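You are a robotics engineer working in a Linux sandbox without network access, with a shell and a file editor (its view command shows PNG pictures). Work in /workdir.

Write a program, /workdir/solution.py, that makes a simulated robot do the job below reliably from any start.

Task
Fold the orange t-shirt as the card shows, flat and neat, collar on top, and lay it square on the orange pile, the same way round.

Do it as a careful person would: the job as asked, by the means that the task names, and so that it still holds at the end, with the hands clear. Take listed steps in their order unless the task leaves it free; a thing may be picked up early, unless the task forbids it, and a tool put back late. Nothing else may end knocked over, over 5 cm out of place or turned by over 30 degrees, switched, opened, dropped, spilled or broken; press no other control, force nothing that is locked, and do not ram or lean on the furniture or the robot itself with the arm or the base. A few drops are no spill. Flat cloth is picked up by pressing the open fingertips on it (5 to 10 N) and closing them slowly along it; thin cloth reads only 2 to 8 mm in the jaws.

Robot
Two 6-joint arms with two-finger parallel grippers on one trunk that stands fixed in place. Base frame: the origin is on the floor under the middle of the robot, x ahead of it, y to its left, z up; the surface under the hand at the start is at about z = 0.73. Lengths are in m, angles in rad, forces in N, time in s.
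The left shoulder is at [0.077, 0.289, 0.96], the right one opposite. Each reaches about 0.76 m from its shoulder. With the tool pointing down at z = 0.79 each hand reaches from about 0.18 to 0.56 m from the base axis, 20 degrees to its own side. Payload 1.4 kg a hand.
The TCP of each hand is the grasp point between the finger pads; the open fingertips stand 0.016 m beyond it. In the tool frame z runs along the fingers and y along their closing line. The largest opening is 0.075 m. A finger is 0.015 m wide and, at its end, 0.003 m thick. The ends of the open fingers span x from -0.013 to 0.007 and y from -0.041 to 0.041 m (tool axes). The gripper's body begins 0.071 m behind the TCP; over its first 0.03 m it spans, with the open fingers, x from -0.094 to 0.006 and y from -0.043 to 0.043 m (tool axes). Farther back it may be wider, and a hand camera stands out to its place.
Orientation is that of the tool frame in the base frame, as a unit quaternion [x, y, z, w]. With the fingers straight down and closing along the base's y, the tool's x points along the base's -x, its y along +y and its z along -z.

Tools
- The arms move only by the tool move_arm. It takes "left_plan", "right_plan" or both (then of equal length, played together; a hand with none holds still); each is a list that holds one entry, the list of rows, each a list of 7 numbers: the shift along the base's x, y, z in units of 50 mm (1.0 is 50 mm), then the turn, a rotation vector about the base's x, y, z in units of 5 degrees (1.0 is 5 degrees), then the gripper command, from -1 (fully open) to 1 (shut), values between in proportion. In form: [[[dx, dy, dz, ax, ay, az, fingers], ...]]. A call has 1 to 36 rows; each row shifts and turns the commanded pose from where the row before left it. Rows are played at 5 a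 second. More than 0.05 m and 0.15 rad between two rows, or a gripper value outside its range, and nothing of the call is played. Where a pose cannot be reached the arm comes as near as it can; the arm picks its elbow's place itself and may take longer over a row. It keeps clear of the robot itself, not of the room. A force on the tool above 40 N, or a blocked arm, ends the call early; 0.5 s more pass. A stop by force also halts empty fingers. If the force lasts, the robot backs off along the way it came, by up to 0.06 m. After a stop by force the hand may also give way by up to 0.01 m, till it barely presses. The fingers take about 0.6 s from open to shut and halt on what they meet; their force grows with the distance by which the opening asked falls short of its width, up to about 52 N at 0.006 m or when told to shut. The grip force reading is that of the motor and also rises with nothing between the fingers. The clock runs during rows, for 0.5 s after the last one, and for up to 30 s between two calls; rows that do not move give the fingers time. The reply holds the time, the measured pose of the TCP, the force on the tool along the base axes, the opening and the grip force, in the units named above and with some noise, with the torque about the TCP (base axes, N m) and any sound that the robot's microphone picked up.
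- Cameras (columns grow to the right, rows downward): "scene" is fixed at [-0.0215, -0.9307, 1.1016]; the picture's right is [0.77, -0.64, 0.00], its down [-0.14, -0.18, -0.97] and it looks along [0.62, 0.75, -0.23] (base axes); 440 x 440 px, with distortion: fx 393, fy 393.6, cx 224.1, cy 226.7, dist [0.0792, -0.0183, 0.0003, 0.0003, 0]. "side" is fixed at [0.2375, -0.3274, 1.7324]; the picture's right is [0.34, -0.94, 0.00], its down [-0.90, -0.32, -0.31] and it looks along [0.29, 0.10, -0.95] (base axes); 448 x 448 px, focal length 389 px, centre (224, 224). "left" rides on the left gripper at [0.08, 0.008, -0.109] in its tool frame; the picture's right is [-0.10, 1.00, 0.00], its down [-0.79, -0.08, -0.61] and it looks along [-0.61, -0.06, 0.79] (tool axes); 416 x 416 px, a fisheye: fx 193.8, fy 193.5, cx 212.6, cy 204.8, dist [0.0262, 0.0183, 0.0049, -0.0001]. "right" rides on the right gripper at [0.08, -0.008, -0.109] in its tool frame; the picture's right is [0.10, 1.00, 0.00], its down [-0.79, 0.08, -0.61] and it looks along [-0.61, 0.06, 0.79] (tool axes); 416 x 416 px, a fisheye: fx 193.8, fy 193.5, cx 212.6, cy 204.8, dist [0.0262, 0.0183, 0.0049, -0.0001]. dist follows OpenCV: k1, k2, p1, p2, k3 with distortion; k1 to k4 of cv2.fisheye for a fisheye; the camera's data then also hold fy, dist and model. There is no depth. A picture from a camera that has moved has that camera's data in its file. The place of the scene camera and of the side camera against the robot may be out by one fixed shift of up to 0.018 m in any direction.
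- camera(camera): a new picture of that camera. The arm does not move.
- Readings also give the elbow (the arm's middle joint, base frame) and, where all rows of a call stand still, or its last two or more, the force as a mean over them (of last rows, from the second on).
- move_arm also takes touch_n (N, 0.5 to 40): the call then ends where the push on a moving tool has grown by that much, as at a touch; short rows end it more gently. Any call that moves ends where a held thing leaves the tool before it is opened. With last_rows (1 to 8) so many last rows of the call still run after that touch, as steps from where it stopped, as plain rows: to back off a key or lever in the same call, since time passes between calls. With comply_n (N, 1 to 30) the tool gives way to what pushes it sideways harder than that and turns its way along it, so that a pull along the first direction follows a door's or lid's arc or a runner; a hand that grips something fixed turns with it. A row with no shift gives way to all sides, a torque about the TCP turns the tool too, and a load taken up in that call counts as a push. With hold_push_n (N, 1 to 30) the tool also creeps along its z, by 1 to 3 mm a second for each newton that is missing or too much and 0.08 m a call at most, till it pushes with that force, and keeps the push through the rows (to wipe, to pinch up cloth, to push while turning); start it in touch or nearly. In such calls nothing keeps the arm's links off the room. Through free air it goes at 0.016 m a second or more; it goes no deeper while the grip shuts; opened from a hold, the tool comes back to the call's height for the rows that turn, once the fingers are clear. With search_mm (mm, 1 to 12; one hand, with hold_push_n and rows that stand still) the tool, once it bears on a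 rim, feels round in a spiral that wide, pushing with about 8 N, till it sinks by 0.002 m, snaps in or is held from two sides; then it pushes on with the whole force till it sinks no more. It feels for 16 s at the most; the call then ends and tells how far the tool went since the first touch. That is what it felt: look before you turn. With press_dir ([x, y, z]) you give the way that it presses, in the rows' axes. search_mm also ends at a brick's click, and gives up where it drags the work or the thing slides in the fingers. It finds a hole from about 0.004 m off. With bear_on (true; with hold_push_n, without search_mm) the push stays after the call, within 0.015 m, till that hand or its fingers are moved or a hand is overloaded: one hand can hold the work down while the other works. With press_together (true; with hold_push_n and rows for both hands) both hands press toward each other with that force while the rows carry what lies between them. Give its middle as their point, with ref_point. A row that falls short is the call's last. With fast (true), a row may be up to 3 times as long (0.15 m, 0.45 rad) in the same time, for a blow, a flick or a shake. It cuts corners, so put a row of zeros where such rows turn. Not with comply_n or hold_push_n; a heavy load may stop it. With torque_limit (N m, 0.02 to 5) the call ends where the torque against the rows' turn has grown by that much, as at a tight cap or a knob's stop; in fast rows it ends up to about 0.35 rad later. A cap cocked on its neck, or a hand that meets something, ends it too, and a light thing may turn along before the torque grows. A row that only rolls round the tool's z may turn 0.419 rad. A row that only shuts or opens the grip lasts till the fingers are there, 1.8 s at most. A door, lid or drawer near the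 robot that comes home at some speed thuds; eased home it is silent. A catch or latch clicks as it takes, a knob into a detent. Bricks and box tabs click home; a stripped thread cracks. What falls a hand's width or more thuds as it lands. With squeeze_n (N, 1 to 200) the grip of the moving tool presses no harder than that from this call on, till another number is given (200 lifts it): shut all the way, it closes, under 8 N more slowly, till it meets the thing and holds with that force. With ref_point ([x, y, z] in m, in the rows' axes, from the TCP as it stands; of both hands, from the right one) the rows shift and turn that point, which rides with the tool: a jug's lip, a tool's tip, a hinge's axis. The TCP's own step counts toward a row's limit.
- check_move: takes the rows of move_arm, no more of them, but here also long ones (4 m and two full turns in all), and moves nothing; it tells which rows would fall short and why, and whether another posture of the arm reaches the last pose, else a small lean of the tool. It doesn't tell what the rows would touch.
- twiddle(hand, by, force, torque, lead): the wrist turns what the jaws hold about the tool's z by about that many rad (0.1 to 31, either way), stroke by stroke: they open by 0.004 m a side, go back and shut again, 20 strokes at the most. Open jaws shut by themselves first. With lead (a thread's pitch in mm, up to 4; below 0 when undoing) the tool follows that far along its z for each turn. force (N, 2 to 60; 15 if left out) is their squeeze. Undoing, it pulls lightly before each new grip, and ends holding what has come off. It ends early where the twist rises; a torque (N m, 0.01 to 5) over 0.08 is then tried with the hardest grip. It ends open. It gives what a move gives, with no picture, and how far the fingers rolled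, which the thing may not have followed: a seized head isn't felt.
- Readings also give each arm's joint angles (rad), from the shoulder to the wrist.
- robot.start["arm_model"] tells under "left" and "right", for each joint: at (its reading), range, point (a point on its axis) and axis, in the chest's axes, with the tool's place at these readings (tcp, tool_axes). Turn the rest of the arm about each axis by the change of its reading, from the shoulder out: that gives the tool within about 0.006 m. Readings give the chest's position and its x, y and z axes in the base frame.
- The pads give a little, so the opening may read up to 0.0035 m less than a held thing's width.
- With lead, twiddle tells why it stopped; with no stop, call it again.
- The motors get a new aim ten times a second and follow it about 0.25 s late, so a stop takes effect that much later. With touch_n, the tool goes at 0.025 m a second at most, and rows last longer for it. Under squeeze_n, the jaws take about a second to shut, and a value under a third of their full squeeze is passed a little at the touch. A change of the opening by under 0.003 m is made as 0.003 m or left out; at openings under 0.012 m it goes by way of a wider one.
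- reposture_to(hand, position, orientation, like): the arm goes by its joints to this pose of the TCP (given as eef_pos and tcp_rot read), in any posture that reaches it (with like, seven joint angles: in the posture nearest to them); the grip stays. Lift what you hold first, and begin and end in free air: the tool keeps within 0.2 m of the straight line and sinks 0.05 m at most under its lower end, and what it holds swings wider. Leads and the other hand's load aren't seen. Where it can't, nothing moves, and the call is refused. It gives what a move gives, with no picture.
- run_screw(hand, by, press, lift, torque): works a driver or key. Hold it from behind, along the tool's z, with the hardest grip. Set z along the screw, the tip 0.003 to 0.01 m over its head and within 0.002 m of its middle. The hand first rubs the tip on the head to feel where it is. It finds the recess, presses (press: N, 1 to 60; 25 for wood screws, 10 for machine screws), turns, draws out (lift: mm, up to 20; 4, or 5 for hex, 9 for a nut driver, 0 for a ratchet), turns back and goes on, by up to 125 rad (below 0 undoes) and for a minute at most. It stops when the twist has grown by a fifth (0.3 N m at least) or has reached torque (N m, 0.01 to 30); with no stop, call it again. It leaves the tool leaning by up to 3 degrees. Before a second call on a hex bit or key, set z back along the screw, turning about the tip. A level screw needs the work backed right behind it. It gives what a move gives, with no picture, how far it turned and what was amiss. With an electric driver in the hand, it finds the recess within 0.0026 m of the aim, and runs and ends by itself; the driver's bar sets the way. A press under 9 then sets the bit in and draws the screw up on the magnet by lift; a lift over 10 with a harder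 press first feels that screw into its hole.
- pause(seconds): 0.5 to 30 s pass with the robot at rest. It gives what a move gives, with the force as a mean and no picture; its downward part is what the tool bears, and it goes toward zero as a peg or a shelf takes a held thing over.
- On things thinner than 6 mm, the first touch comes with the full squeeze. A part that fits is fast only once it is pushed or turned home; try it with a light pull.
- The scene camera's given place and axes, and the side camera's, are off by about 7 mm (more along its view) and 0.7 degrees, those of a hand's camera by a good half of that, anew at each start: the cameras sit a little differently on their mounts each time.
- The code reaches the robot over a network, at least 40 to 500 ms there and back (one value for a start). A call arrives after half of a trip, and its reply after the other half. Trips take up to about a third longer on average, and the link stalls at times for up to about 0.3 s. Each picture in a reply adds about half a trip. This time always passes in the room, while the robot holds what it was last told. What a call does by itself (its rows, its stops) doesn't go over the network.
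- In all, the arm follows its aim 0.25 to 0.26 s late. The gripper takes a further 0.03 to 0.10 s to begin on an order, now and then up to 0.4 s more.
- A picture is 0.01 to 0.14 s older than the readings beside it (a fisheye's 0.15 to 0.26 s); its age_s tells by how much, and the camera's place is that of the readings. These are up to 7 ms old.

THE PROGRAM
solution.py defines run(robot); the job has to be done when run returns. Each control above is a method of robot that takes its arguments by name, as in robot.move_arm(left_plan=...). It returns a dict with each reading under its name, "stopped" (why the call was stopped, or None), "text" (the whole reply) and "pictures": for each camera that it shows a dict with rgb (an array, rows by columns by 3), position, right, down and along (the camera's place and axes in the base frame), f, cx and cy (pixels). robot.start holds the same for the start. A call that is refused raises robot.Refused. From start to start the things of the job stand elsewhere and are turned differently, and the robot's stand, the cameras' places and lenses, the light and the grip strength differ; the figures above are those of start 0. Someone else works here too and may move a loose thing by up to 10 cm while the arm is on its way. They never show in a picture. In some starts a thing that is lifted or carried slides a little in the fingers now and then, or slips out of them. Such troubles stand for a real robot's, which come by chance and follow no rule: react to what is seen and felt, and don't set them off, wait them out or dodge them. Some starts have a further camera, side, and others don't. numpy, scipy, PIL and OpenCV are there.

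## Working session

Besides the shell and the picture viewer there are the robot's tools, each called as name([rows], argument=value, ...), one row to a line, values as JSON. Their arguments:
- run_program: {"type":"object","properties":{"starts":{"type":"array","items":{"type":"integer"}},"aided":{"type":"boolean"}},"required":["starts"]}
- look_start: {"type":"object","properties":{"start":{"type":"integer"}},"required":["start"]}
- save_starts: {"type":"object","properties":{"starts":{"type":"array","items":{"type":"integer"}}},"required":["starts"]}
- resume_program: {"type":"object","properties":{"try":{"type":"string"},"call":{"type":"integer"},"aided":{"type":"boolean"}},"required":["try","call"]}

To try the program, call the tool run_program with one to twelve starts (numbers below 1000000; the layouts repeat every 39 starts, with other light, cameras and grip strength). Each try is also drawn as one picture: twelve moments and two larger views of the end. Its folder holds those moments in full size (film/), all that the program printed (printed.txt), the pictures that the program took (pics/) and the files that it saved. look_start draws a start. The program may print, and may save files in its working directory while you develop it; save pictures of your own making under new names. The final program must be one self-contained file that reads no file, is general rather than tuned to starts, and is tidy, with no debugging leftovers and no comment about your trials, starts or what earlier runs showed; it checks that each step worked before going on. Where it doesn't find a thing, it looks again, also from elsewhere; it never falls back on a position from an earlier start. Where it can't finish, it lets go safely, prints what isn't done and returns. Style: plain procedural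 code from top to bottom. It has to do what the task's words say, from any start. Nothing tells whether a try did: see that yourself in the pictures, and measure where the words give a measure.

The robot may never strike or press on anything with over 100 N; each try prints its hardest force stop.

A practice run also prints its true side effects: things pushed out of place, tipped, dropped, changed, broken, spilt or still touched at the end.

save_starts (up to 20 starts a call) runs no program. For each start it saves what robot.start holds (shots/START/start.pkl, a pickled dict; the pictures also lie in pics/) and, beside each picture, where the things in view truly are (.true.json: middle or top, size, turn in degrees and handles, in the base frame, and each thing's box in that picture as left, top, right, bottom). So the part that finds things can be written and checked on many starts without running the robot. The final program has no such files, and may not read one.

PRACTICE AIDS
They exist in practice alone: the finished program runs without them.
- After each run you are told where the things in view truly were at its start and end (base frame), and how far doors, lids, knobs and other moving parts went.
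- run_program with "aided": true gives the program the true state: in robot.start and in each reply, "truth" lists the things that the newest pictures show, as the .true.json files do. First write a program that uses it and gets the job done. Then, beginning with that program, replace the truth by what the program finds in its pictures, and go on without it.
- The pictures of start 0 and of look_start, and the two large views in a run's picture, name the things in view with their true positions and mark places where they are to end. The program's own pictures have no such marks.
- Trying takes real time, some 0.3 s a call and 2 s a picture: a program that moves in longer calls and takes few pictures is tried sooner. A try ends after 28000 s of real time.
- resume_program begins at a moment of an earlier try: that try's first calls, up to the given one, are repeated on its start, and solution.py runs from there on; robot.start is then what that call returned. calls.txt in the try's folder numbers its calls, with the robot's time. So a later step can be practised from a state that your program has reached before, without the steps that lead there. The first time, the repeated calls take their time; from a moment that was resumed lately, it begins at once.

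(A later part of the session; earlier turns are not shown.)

View /tmp/s1.png

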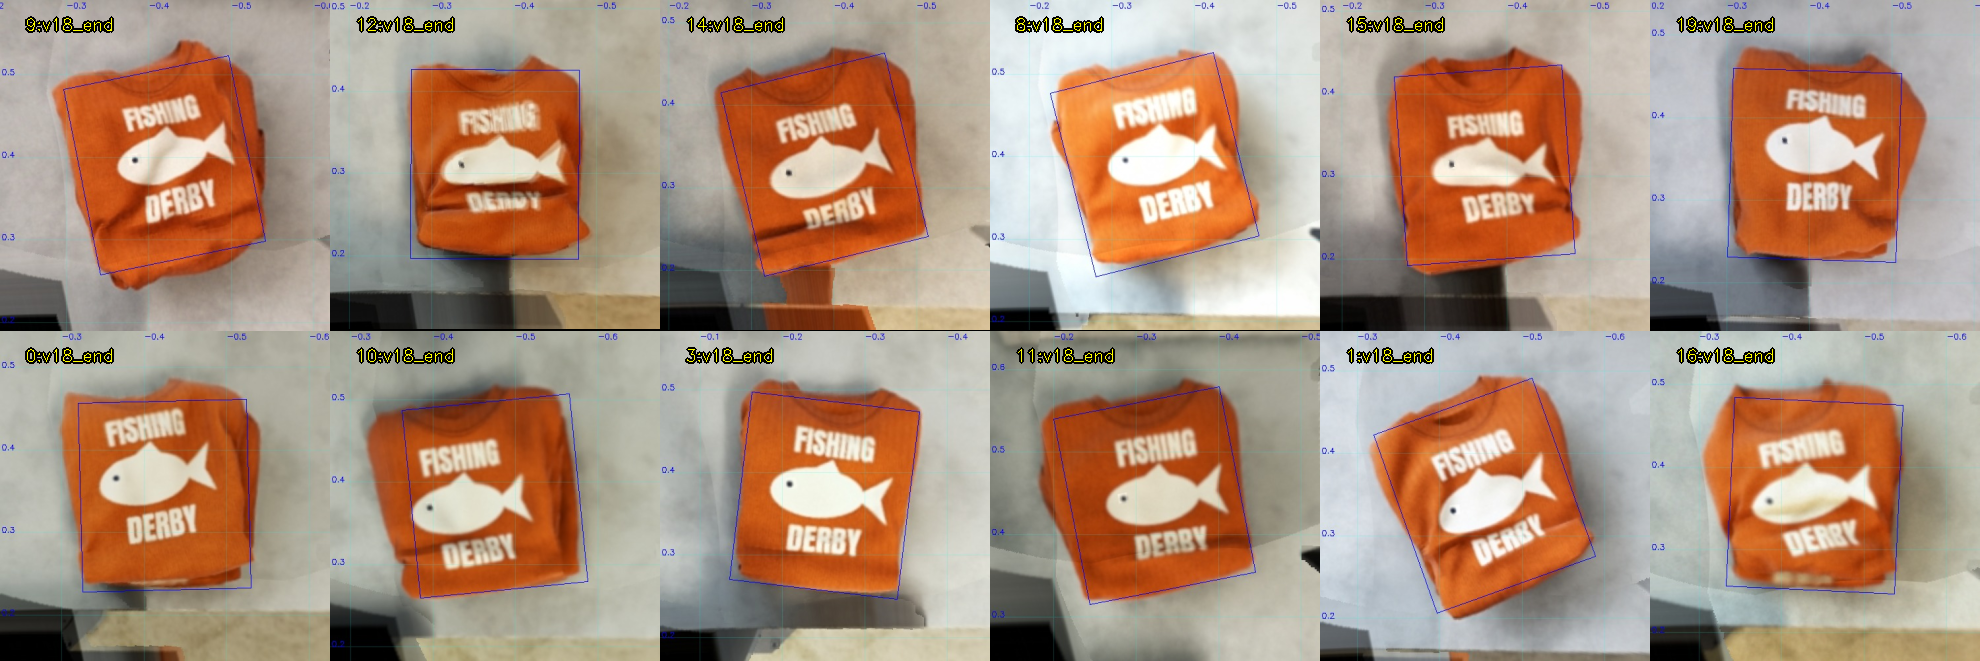

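View /tmp/s2.png

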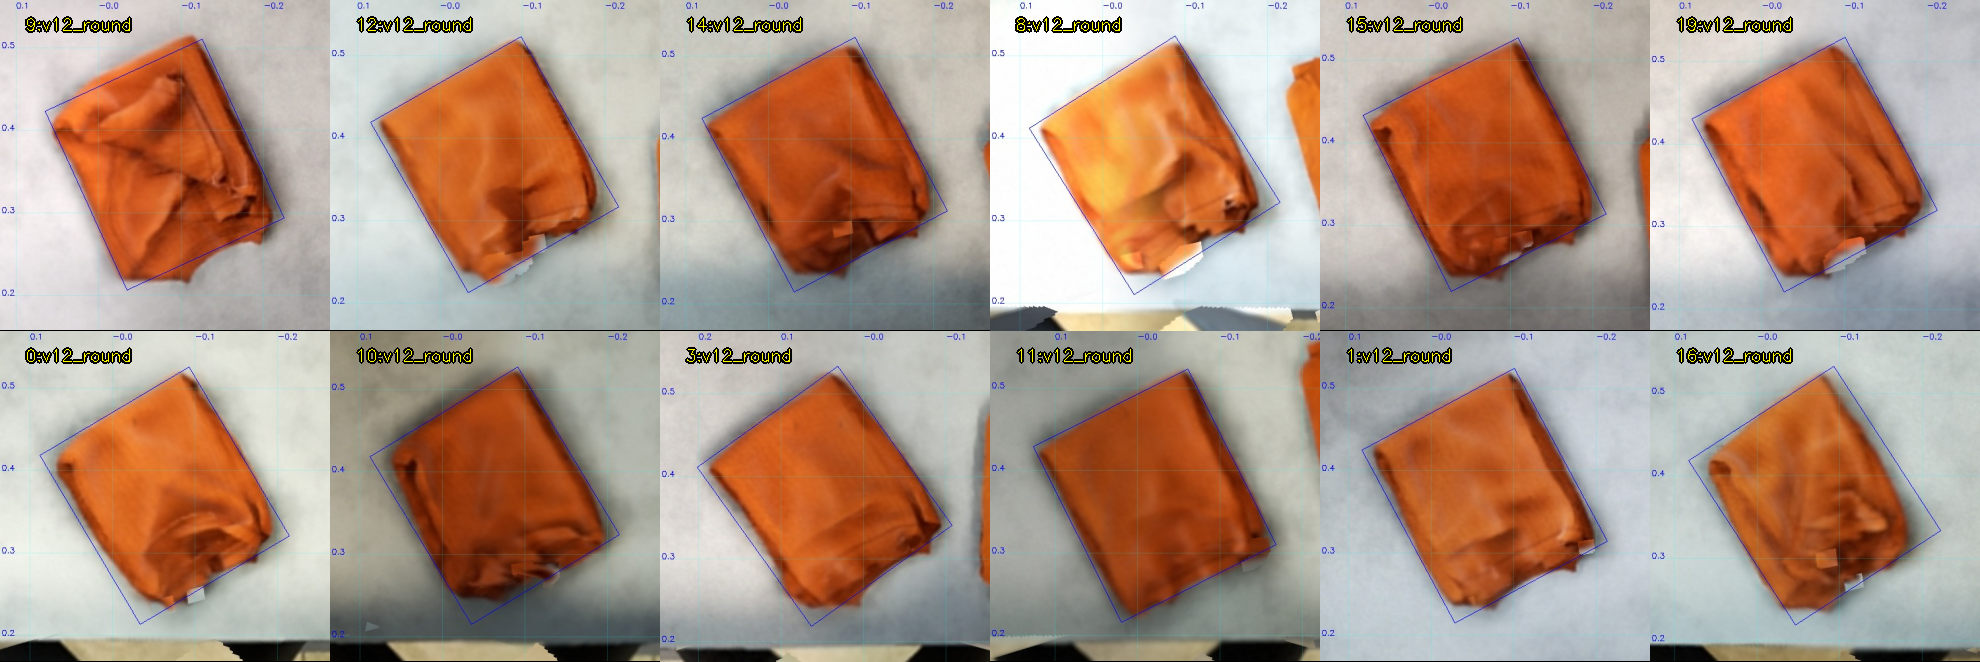

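```bash
cd /workdir; ls; ls runs | tail -15; cat src/a_core.py
```

```text
dev
pics
runs
shots
solution.py
src
start0
010_start3
010_start8
010_start9
011_start0
011_start1
011_start10
011_start11
011_start12
011_start14
011_start15
011_start16
011_start19
011_start3
011_start8
011_start9
"""Fold the orange t-shirt as the card shows and lay it on the orange pile."""
import re
from types import SimpleNamespace

import cv2
import numpy as np
from scipy.optimize import least_squares
from scipy.spatial.transform import Rotation as Rot

HANDS = ('left', 'right')
SIDE = {'left': 1, 'right': -1}
UP = np.array([0.0, 0.0, 1.0])
TABLE = 0.73
CLOTH = 0.003

# The arm: link lengths, and the wrist's centre and the fingertips in the tool frame.
SHOULDER_OUT, UPPER_ARM, FOREARM, WRIST_LINK, ELBOW_OFFSET = 0.02, 0.264, 0.2524, 0.074, 0.24
WRIST = np.array([-0.044, 0.0, -0.1666])
TIP = np.array([0.003, 0.0, 0.016])
OPEN_TIPS = np.array([[0.006, -0.0393, 0.016], [0.006, 0.0393, 0.016]])
BODY = np.array([[x, y, -0.075] for x in (-0.094, 0.006) for y in (-0.043, 0.043)])
PLATE = 0.165, 0.89
WIDEST = 0.075
STIFFNESS = np.array([80, 80, 80, 20, 10, 10])
FRICTION = np.radians([0.3, 1.05, 0.85, 0.75, 0.5, 0.65])

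# Half of the flat shirt's outline: along it from the middle of the hem, and across it.
HALF = [(0, 0.182), (0.296, 0.182), (0.282, 0.221), (0.383, 0.285), (0.451, 0.169),
        (0.489, 0.07), (0.5, 0.059), (0.489, 0.037)]
OUTLINE = np.array(HALF + [(0.484, 0)] + [(x, -y) for x, y in HALF[::-1]])

# An arm's error: six joint offsets, four joints' sag per N m, a shift, and its camera's mount.
ERROR_MEAN = np.r_[0, -0.032, 0.04, 0, 0, 0, 0.0012, -0.0036, 0.0128, 0.018, 0, 0, 0.0025, 0, 0, 0, 0, -0.002, 0]
ERROR_SPREAD = np.r_[0.015, 0.025, 0.025, 0.06, 0.03, 0.04, 0.002, 0.002, 0.005, 0.008, 0.004, 0.008, 0.005,
                     [0.004] * 3, [0.006] * 3]

S = SimpleNamespace()


class Failed(Exception):
    """A step did not work and cannot be made good."""


# ---------------------------------------------------------------- the arms

def unit(v):
    return np.asarray(v, float) / max(np.linalg.norm(v), 1e-9)


def turn(rotvec):
    return Rot.from_rotvec(rotvec).as_matrix()


def rotvec(matrix):
    return Rot.from_matrix(matrix).as_rotvec()


def tool(yaw=0.0, tilt=0.0, toward=0.0):
    """Fingers down and closing along y, turned by yaw, then tilted to point toward a bearing (degrees)."""
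    a = np.radians(toward)
    lean = turn(np.radians(tilt) * np.array([np.sin(a), -np.cos(a), 0]))
    return lean @ turn(np.radians(yaw) * UP) @ np.diag([-1.0, 1.0, -1.0])


def bearing(hand, point):
    """The direction from the arm's base to a point, in degrees."""
    d = np.asarray(point)[:2] - S.base[hand][:2]
    return np.degrees(np.arctan2(d[1], d[0]))


def chain(hand, p, R):
    """The joints' places and axes at a TCP pose, and the room left to the arm's limits (m)."""
    wrist = p + R @ WRIST
    out = unit((wrist - S.base[hand]) * [1, 1, 0])
    pitch = np.cross(UP, out)
    link = unit(R[:, 2] - (R[:, 2] @ pitch) * pitch)
    shoulder = S.base[hand] + SHOULDER_OUT * out
    fourth = wrist - WRIST_LINK * link
    d = fourth - shoulder
    span = np.linalg.norm(d)
    cosine = (UPPER_ARM ** 2 + span ** 2 - FOREARM ** 2) / (2 * UPPER_ARM * span)
    rise = np.arctan2(d[2], d @ out) + np.arccos(np.clip(cosine, -1, 1))
    elbow = shoulder + UPPER_ARM * (np.cos(rise) * out + np.sin(rise) * UP)
    fore = unit(fourth - elbow)
    bend = np.arctan2(np.cross(fore, link) @ pitch, fore @ link) - ELBOW_OFFSET
    across = np.cross(pitch, link)
    roll = np.arccos(np.clip(R[:, 0] @ across, -1, 1))
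    room = min(UPPER_ARM + FOREARM - span, 0.15 * (1.536 - abs(bend)), 0.15 * (2.059 - roll))
    points = np.array([S.base[hand], shoulder, elbow, fourth, wrist, wrist])
    return points, np.array([UP, pitch, pitch, pitch, across, R[:, 2]]), room


def joint_basis(hand, p, R):
    """How each joint's offset and sag shifts and turns the tool at this pose (6 x 10)."""
    points, axes, _ = chain(hand, p, R)
    twists = np.hstack([np.cross(axes, p - points), axes])
    centres = np.array([(points[1] + points[2]) / 2, (points[2] + points[3]) / 2, points[4],
                        p + R @ [-0.04, 0, -0.08]])
    weights = -9.81 * np.outer([1.3, 1.0, 0.85, 0.7], UP)
    loads = [np.cross(centres[j - 1:] - points[j], weights[j - 1:]).sum(0) @ axes[j] for j in range(1, 5)]
    return np.vstack([twists, twists[1:5] * np.array(loads)[:, None]]).T


def error_basis(hand, p, R):
    """The same, with shifts counted from the middle of the work, and a free shift (6 x 13)."""
    return np.hstack([joint_basis(hand, p, R) - S.middle[hand], np.eye(6, 3)])


def true_pose(hand, p, R):
    """Where the fingertips really are when the TCP reads p, R."""
    e = error_basis(hand, p, R) @ S.error[hand][:13]
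    R = turn(e[3:]) @ R
    return p + e[:3] + R @ TIP, R


def read_pose(hand, tip, R):
    """What the TCP has to read for the fingertips to be at tip, R."""
    p, Q = np.asarray(tip, float) - R @ TIP, R
    for _ in range(2):
        e = error_basis(hand, p, Q) @ S.error[hand][:13]
        p, Q = np.asarray(tip) - R @ TIP - e[:3], turn(-e[3:]) @ R
    return p, Q


def room(hand, tip, R):
    """What a pose leaves to the arm's limits and, for the hand's body, wrist and camera, to the table and the robot."""
    parts = tip + (np.vstack([BODY, WRIST, S.mount[hand][0]]) - TIP) @ R.T
    clear = np.minimum(parts[:, 2] - TABLE, np.maximum(parts[:, 0] - PLATE[0], parts[:, 2] - PLATE[1]))
    return min(chain(hand, *read_pose(hand, tip, R))[2], (clear - [0, 0, 0, 0, 0.04, 0.02]).min())


def reachable(hand, tip, R, axes=None):
    """The orientation nearest to R in which the fingertips reach a place with room to spare."""
    axes = [[np.cos(a), np.sin(a), 0] for a in np.radians(np.arange(0, 360, 30))] if axes is None else axes
    best = room(hand, tip, R), R
    for angle in np.radians(np.arange(3, 76, 3)):
        if best[0] < 0.012:
            options = [turn(angle * np.asarray(axis)) @ R for axis in axes]
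            best = max([best] + [(room(hand, tip, Q), Q) for Q in options], key=lambda option: option[0])
    return best[1]


def reading(hand):
    return np.array(S.now[hand + '_eef_pos']), Rot.from_quat(S.now[hand + '_tcp_rot']).as_matrix()


def where(hand):
    return true_pose(hand, *reading(hand))


def width(hand):
    return S.now[hand + '_grip_width']


def begin(robot):
    S.robot, S.now = robot, robot.start
    S.base, S.middle, S.mount, S.error, S.aim, S.opening, S.goal = ({} for _ in range(7))
    for hand in HANDS:
        model, picture = robot.start['arm_model'][hand], robot.start['pictures'][hand]
        S.base[hand] = np.array([*model['point'][0][:2], model['point'][1][2]]) + robot.start['chest position']
        S.middle[hand] = joint_basis(hand, np.array([0.35, 0.15 * SIDE[hand], 0.85]), tool())
        S.middle[hand][3:] = 0
        p, R = reading(hand)
        S.mount[hand] = R.T @ (picture['position'] - p), R.T @ camera_axes(picture)
        S.error[hand] = ERROR_MEAN * 0
        S.aim[hand] = p, R
        S.opening[hand] = WIDEST
        S.goal[hand] = (*where(hand), WIDEST, 0.0)


def play(steps):
    """Send each hand's list of (TCP place, orientation, opening) as rows. One stop is passed over, a second is not."""
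    todo, stops = list(zip(*steps.values())), 0
    while todo:
        rows, owners = {hand: [] for hand in steps}, []
        for index, poses in enumerate(todo):
            shifts = [np.r_[(p - S.aim[hand][0]) / 0.05, np.degrees(rotvec(R @ S.aim[hand][1].T)) / 5]
                      for hand, (p, R, _) in zip(steps, poses)]
            parts = 1 + int(max(max(np.linalg.norm(d[:3]) / 0.99, np.linalg.norm(d[3:]) / 1.7) for d in shifts))
            if len(owners) + parts > 36:
                break
            owners += [index] * parts
            for hand, shift, (p, R, opening) in zip(steps, shifts, poses):
                rows[hand] += [[*map(float, shift / parts), float(np.clip(1 - 2 * opening / WIDEST, -1, 1))]] * parts
                S.aim[hand], S.opening[hand] = (p, R), opening
        S.now = S.robot.move_arm(**{hand + '_plan': [rows[hand]] for hand in steps})
        trace(steps)
        for hand in steps:
            if S.now['stopped'] or hand + ' hand out of reach' in S.now['text']:
                S.aim[hand] = reading(hand)
        stopped = re.search(r'stopped in row (\d+)', S.now['text'])
        if stopped and 'left the tool' not in S.now['text']:
            stops += 1
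        if stops > 1:
            raise Failed('an arm was stopped: ' + S.now['stopped'])
        todo = todo[owners[min(int(stopped.group(1)), len(owners)) - 1] + 1 if stopped else owners[-1] + 1:]


def jacobian(hand, p, R):
    points, axes, _ = chain(hand, p, R)
    return np.hstack([np.cross(axes, p - points), axes]).T


def joint_change(hand, old, new):
    """The change of the joint angles between two TCP poses that lie close together."""
    twist = np.r_[new[0] - old[0], rotvec(new[1] @ old[1].T)]
    return np.linalg.lstsq(jacobian(hand, *old), twist, rcond=1e-3)[0]


def give(hand, p, R, push):
    """How far the joints give way when the fingertips push down with a force."""
    points, axes, _ = chain(hand, p, R)
    return -push * np.cross(axes, p + R @ TIP - points)[:, 2] / STIFFNESS


def move(paths, speed=0.22, rest=0):
    """Lead the fingertips through waypoints (place, orientation, opening, push); None keeps the last one's."""
    at, last, lead, bounds, steps = {}, {}, {}, {}, {}
    for hand in paths:
        at[hand], last[hand], steps[hand] = (*where(hand), S.opening[hand], S.goal[hand][3]), reading(hand), []
        lead[hand] = joint_change(hand, last[hand], S.aim[hand]) - give(hand, *last[hand], S.goal[hand][3])
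        bounds[hand] = np.clip(lead[hand], -1.6 * FRICTION, -FRICTION), np.clip(lead[hand], FRICTION, 1.6 * FRICTION)
    for waypoints in zip(*paths.values()):
        for hand, given in zip(paths, waypoints):
            tip, R, opening, push = (old if new is None else np.asarray(new, float)
                                     for old, new in zip(S.goal[hand], (*given, None, None, None)))
            S.goal[hand] = tip, reachable(hand, tip, R), opening, push
        spin = {hand: rotvec(S.goal[hand][1] @ at[hand][1].T) for hand in paths}
        count = int(np.ceil(max(max(np.linalg.norm(S.goal[hand][0] - at[hand][0]) / (0.2 * speed),
                                    np.linalg.norm(spin[hand]) / 0.13, abs(S.goal[hand][3] - at[hand][3]) / 4.1, 1)
                                for hand in paths)))
        for hand in paths:
            (p0, R0, w0, f0), (p1, _, w1, f1) = at[hand], S.goal[hand]
            for t in np.arange(1, count + 1) / count:
                p, R = read_pose(hand, p0 + t * (p1 - p0), turn(t * spin[hand]) @ R0)
                lead[hand] = np.clip(lead[hand] + 2 * joint_change(hand, last[hand], (p, R)), *bounds[hand])
                ahead = jacobian(hand, p, R) @ (lead[hand] + give(hand, p, R, f0 + t * (f1 - f0)))
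                steps[hand].append((p + ahead[:3], turn(ahead[3:]) @ R, float(w0 + t * (w1 - w0))))
                last[hand] = p, R
            at[hand] = S.goal[hand]
    for hand in paths:
        steps[hand] += steps[hand][-1:] * rest
    play(steps)


def settle(hands, tolerance=0.003, tries=2):
    """Work off what the soft joints leave between the fingertips and their goals."""
    for _ in range(tries):
        off = [hand for hand in hands if np.linalg.norm(where(hand)[0] - S.goal[hand][0]) > tolerance]
        if off:
            move({hand: [S.goal[hand]] for hand in off}, rest=1)


# ---------------------------------------------------------------- the cameras

def camera_axes(picture):
    return np.array([picture['right'], picture['down'], picture['along']]).T


def lens_angle(picture, t):
    k = picture['dist']
    return 1 + t ** 2 * (k[0] + t ** 2 * (k[1] + t ** 2 * (k[2] + t ** 2 * k[3])))


def rays(picture, pixels):
    """Directions in the camera's frame through the pixels of a hand's fisheye."""
    d = (np.asarray(pixels, float) - [picture['cx'], picture['cy']]) / [picture['f'], picture['fy']]
    r = np.maximum(np.linalg.norm(d, axis=-1), 1e-9)
    t = r.copy()
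    for _ in range(15):
        t = r / lens_angle(picture, t)
    return np.concatenate([d * (np.sin(t) / r)[..., None], np.cos(t)[..., None]], -1)


def pixels(picture, d):
    """Pixels of directions in the camera's frame."""
    r = np.maximum(np.hypot(d[..., 0], d[..., 1]), 1e-9)
    t = np.minimum(np.arctan2(r, d[..., 2]), 1.7)
    scale = (t * lens_angle(picture, t) / r)[..., None]
    return d[..., :2] * scale * [picture['f'], picture['fy']] + [picture['cx'], picture['cy']]


def orange(rgb):
    """How orange each pixel is: 0 for the table, 1 for cloth."""
    r, g, b = np.moveaxis(rgb.astype(np.float32), -1, 0)
    return np.clip(np.minimum.reduce([((r - b) / (r + 8) - 0.25) / 0.5, (r - 35) / 30, (r / (g + 1) - 1.0) / 0.3]), 0, 1)


def make_view(hand, picture):
    """A hand's picture with its cloth, what the robot hides of the table, and the cloth's rim."""
    rgb = picture['rgb']
    cloth = orange(rgb)
    rows, columns = np.indices(cloth.shape)
    hidden = ((rgb.max(-1) < 75) & (cloth < 0.3)).astype(np.uint8)
    hidden = cv2.dilate(cv2.morphologyEx(hidden, cv2.MORPH_OPEN, np.ones((2, 2))), np.ones((7, 7))) > 0
    hidden |= np.hypot(columns - picture['cx'], rows - picture['cy']) > 1.11 * picture['f']
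    hidden[:3] = hidden[-3:] = hidden[:, :3] = hidden[:, -3:] = True
    fine = (cv2.resize(cloth, None, fx=4, fy=4, interpolation=cv2.INTER_LINEAR) > 0.5).astype(np.uint8)
    contours = cv2.findContours(fine, cv2.RETR_EXTERNAL, cv2.CHAIN_APPROX_NONE)[0]
    rim = np.vstack([np.zeros((0, 2))] + [(c[::8, 0] + 0.5) / 4 for c in contours if cv2.contourArea(c) > 16 * 60])
    rim = rim[~hidden[rim[:, 1].astype(int), rim[:, 0].astype(int)]]
    R = camera_axes(picture) @ S.mount[hand][1].T
    R = Rot.from_matrix(R).as_matrix()
    p = picture['position'] - R @ S.mount[hand][0]
    return SimpleNamespace(hand=hand, picture=picture, cloth=cloth, hidden=hidden, rim=rays(picture, rim),
                           p=p, R=R, basis=error_basis(hand, p, R))


def take(*hands):
    return [make_view(hand, S.robot.camera(camera=hand)['pictures'][hand]) for hand in hands]


def mount(hand, error):
    return S.mount[hand][0] + error[13:16], turn(error[16:19]) @ S.mount[hand][1]


def eye(view, error=None):
    """The true place and axes of the camera that took a view."""
    error = S.error[view.hand] if error is None else error
    e = view.basis @ error[:13]
    R = turn(e[3:]) @ view.R
    place, axes = mount(view.hand, error)
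    return view.p + e[:3] + R @ place, R @ axes


def on_plane(place, directions, z):
    """Where rays meet a level plane, and how many radians of the view a metre there fills."""
    down = np.maximum(-directions[:, 2], 0.05)
    distance = (place[2] - z) / down
    return place[:2] + directions[:, :2] * distance[:, None], np.minimum(1, 1.5 * down) / distance


def rim_points(view, z=TABLE + CLOTH):
    place, axes = eye(view)
    return on_plane(place, view.rim @ axes.T, z)


def sample(view, image, points):
    """An image of the view looked up at points of the room (rows x columns x 3)."""
    place, axes = eye(view)
    uv = pixels(view.picture, (points - place) @ axes).astype(np.float32) - 0.5
    return cv2.remap(image, uv[..., 0], uv[..., 1], cv2.INTER_LINEAR, borderMode=cv2.BORDER_REPLICATE)


def plan_view(views, xy, z=TABLE + CLOTH):
    """For a grid of points on a level plane: how orange the views show them, and whether any shows them."""
    points = np.concatenate([xy, np.full(xy.shape[:2] + (1,), z)], -1)
    total, weight = np.zeros(xy.shape[:2]), np.zeros(xy.shape[:2])
    for view in views:
        d = points - eye(view)[0]
        w = (1 - sample(view, view.hidden.astype(np.float32), points)) * (d[..., 2] / (d ** 2).sum(-1)) ** 4
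        total += w * sample(view, view.cloth, points)
        weight += w
    return total / np.maximum(weight, 1e-9), weight > 1e-3


def grid(x0, x1, y0, y1, step):
    return np.stack(np.meshgrid(np.arange(x0, x1, step), np.arange(y0, y1, step), indexing='ij'), -1)


# ---------------------------------------------------------------- the flat shirt, and the arms' errors

def spin2(angle):
    return np.array([[np.cos(angle), -np.sin(angle)], [np.sin(angle), np.cos(angle)]])


def placed(frame, local):
    """Points of a frame (x, y, angle) on the table, in the base frame."""
    return np.asarray(local, float) @ spin2(frame[2]).T + frame[:2]


def local_to(frame, points):
    return (np.asarray(points, float) - frame[:2]) @ spin2(frame[2])


def outline_distance(outline, points):
    """Signed distance of points from an outline; below 0 inside."""
    edges = np.roll(outline, -1, 0) - outline
    dx, dy = points[:, :1] - outline[:, 0], points[:, 1:] - outline[:, 1]
    t = np.clip((dx * edges[:, 0] + dy * edges[:, 1]) / (edges ** 2).sum(1), 0, 1)
    distance = np.sqrt(((dx - t * edges[:, 0]) ** 2 + (dy - t * edges[:, 1]) ** 2).min(1))
    crossed = ((dy < 0) != (dy < edges[:, 1])) & ((dx * edges[:, 1] - dy * edges[:, 0]) * edges[:, 1] < 0)
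    return np.where(crossed.sum(1) % 2, -distance, distance)


def spot(views, outline, angles, z=TABLE + CLOTH, allowed=None):
    """The frame in which an outline best covers the orange in the views, and how well it does."""
    step, middle = 0.01, (outline.min(0) + outline.max(0)) / 2
    xy, patch = grid(-0.3, 1.2, -1.1, 1.0, step), grid(-0.4, 0.4001, -0.4, 0.4001, step)
    cloth, seen = plan_view(views, xy, z)
    evidence = np.where(seen, 2 * cloth - 1, 0).astype(np.float32)
    centres = xy[40:-40, 40:-40]
    best = (-np.inf, None)
    for angle in angles:
        d = outline_distance(outline, patch.reshape(-1, 2) @ spin2(angle) + middle).reshape(patch.shape[:2])
        template = np.where(d < 0, 1, np.where(d < 0.04, -1, 0)).astype(np.float32)
        score = cv2.matchTemplate(evidence, template, cv2.TM_CCORR) / np.abs(template).sum()
        if allowed:
            score[~allowed(centres)] = -1
        i, j = np.unravel_index(score.argmax(), score.shape)
        if score[i, j] > best[0]:
            best = score[i, j], np.r_[centres[i, j] - spin2(angle) @ middle, angle]
    return best[1], best[0]


def rim_of(views, z):
    """The cloth's rim on a level plane as the views show it from fairly near."""
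    points, fill = map(np.concatenate, zip(*[rim_points(view, z) for view in views]))
    return points[fill > 1.5]


def refine(points, outline, frame):
    """The frame in which an outline fits the rim points near it best."""
    for gate in (0.03, 0.015):
        near = points[np.abs(outline_distance(outline, local_to(frame, points))) < gate]
        if len(near) > 20:
            frame = least_squares(lambda f: outline_distance(outline, local_to(f, near)), frame,
                                  loss='cauchy', f_scale=gate / 5, x_scale=[1, 1, 4]).x
    return frame


def edge(points, a, b, gate=0.03):
    """The two ends of the straight edge that the rim shows near the line from a to b, or None."""
    a, b = np.asarray(a, float), np.asarray(b, float)
    along = unit(b - a)
    across = np.array([-along[1], along[0]])
    t, d = (points - a) @ along / np.linalg.norm(b - a), (points - a) @ across
    near = (t > 0) & (t < 1) & (np.abs(d) < gate)
    if near.sum() < 8:
        return None
    t, d = t[near], d[near]
    ends = least_squares(lambda e: np.r_[e[0] + t * (e[1] - e[0]) - d, 0.2 * (e[1] - e[0])], [np.median(d)] * 2,
                         loss='cauchy', f_scale=0.003).x
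    return np.array([a + ends[0] * across, b + ends[1] * across])


def find_fingertips(view):
    """The pixels of the two open fingertips in a view."""
    place, axes = S.mount[view.hand]
    found = []
    for u, v in np.round(pixels(view.picture, (OPEN_TIPS - place) @ axes)).astype(int):
        window = cv2.resize(view.picture['rgb'][v - 20:v + 20, u - 20:u + 20], None, fx=4, fy=4,
                            interpolation=cv2.INTER_CUBIC).max(-1).astype(float)
        dark = window < 0.5 * (np.percentile(window, 3) + np.percentile(window, 40))
        labels = cv2.connectedComponents(dark.astype(np.uint8))[1]
        rows, columns = np.nonzero(labels == np.bincount(np.r_[0, labels[-1][labels[-1] > 0]]).argmax())
        found.append(np.array([columns[rows <= rows.min() + 3].mean() + 0.5, rows.min()]) / 4 + [u - 20, v - 20])
    return np.array(found)


def calibrate(views, frame):
    """Fit both arms' errors and the shirt's frame so that all views agree on its outline; return frame and misses."""
    tips = {hand: np.median([find_fingertips(v) for v in views if v.hand == hand], 0) for hand in HANDS}
    lens = {v.hand: v.picture for v in views}
    size = len(ERROR_MEAN)

    def errors(x):
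        return dict(zip(HANDS, ERROR_MEAN + x[3:].reshape(2, size) * ERROR_SPREAD))

    def misses(x, rims):
        error, out = errors(x), []
        for view, rim in zip(views, rims):
            place, axes = eye(view, error[view.hand])
            points, fill = on_plane(place, rim @ axes.T, TABLE + CLOTH)
            out.append(np.array([outline_distance(OUTLINE, local_to(frame + 0.02 * x[:3], points)), np.minimum(0.3 * fill, 1.5)]))
        return out

    def residuals(x, rims, weights, scale):
        miss = np.hstack(misses(x, rims))[0] * weights
        out = [np.sign(miss) * np.sqrt(np.log1p((miss / scale) ** 2)) * scale / max(scale, 0.004), x[3:]]
        for hand, error in errors(x).items():
            place, axes = mount(hand, error)
            out.append((pixels(lens[hand], (OPEN_TIPS - place) @ axes) - tips[hand]).ravel() / 0.5)
        return np.concatenate(out)

    x = np.zeros(3 + 2 * size)
    everything = [view.rim for view in views]
    for gate, scale, stride in ((0.09, 0.025, 6), (0.08, 0.015, 5), (0.04, 0.008, 4), (0.02, 0.004, 3), (0.012, 0.002, 2)):
        rims = [rim[(np.abs(miss) < gate) & (weight > 0.35)][::stride]
                for rim, (miss, weight) in zip(everything, misses(x, everything))]
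        x = least_squares(residuals, x, args=(rims, np.hstack(misses(x, rims))[1], scale), max_nfev=10).x
    S.error = errors(x)
    left = [np.abs(miss * weight)[np.abs(miss) < 0.04] for miss, weight in misses(x, everything)]
    return frame + 0.02 * x[:3], np.array([np.median(m) if len(m) > 20 else np.nan for m in left])
```

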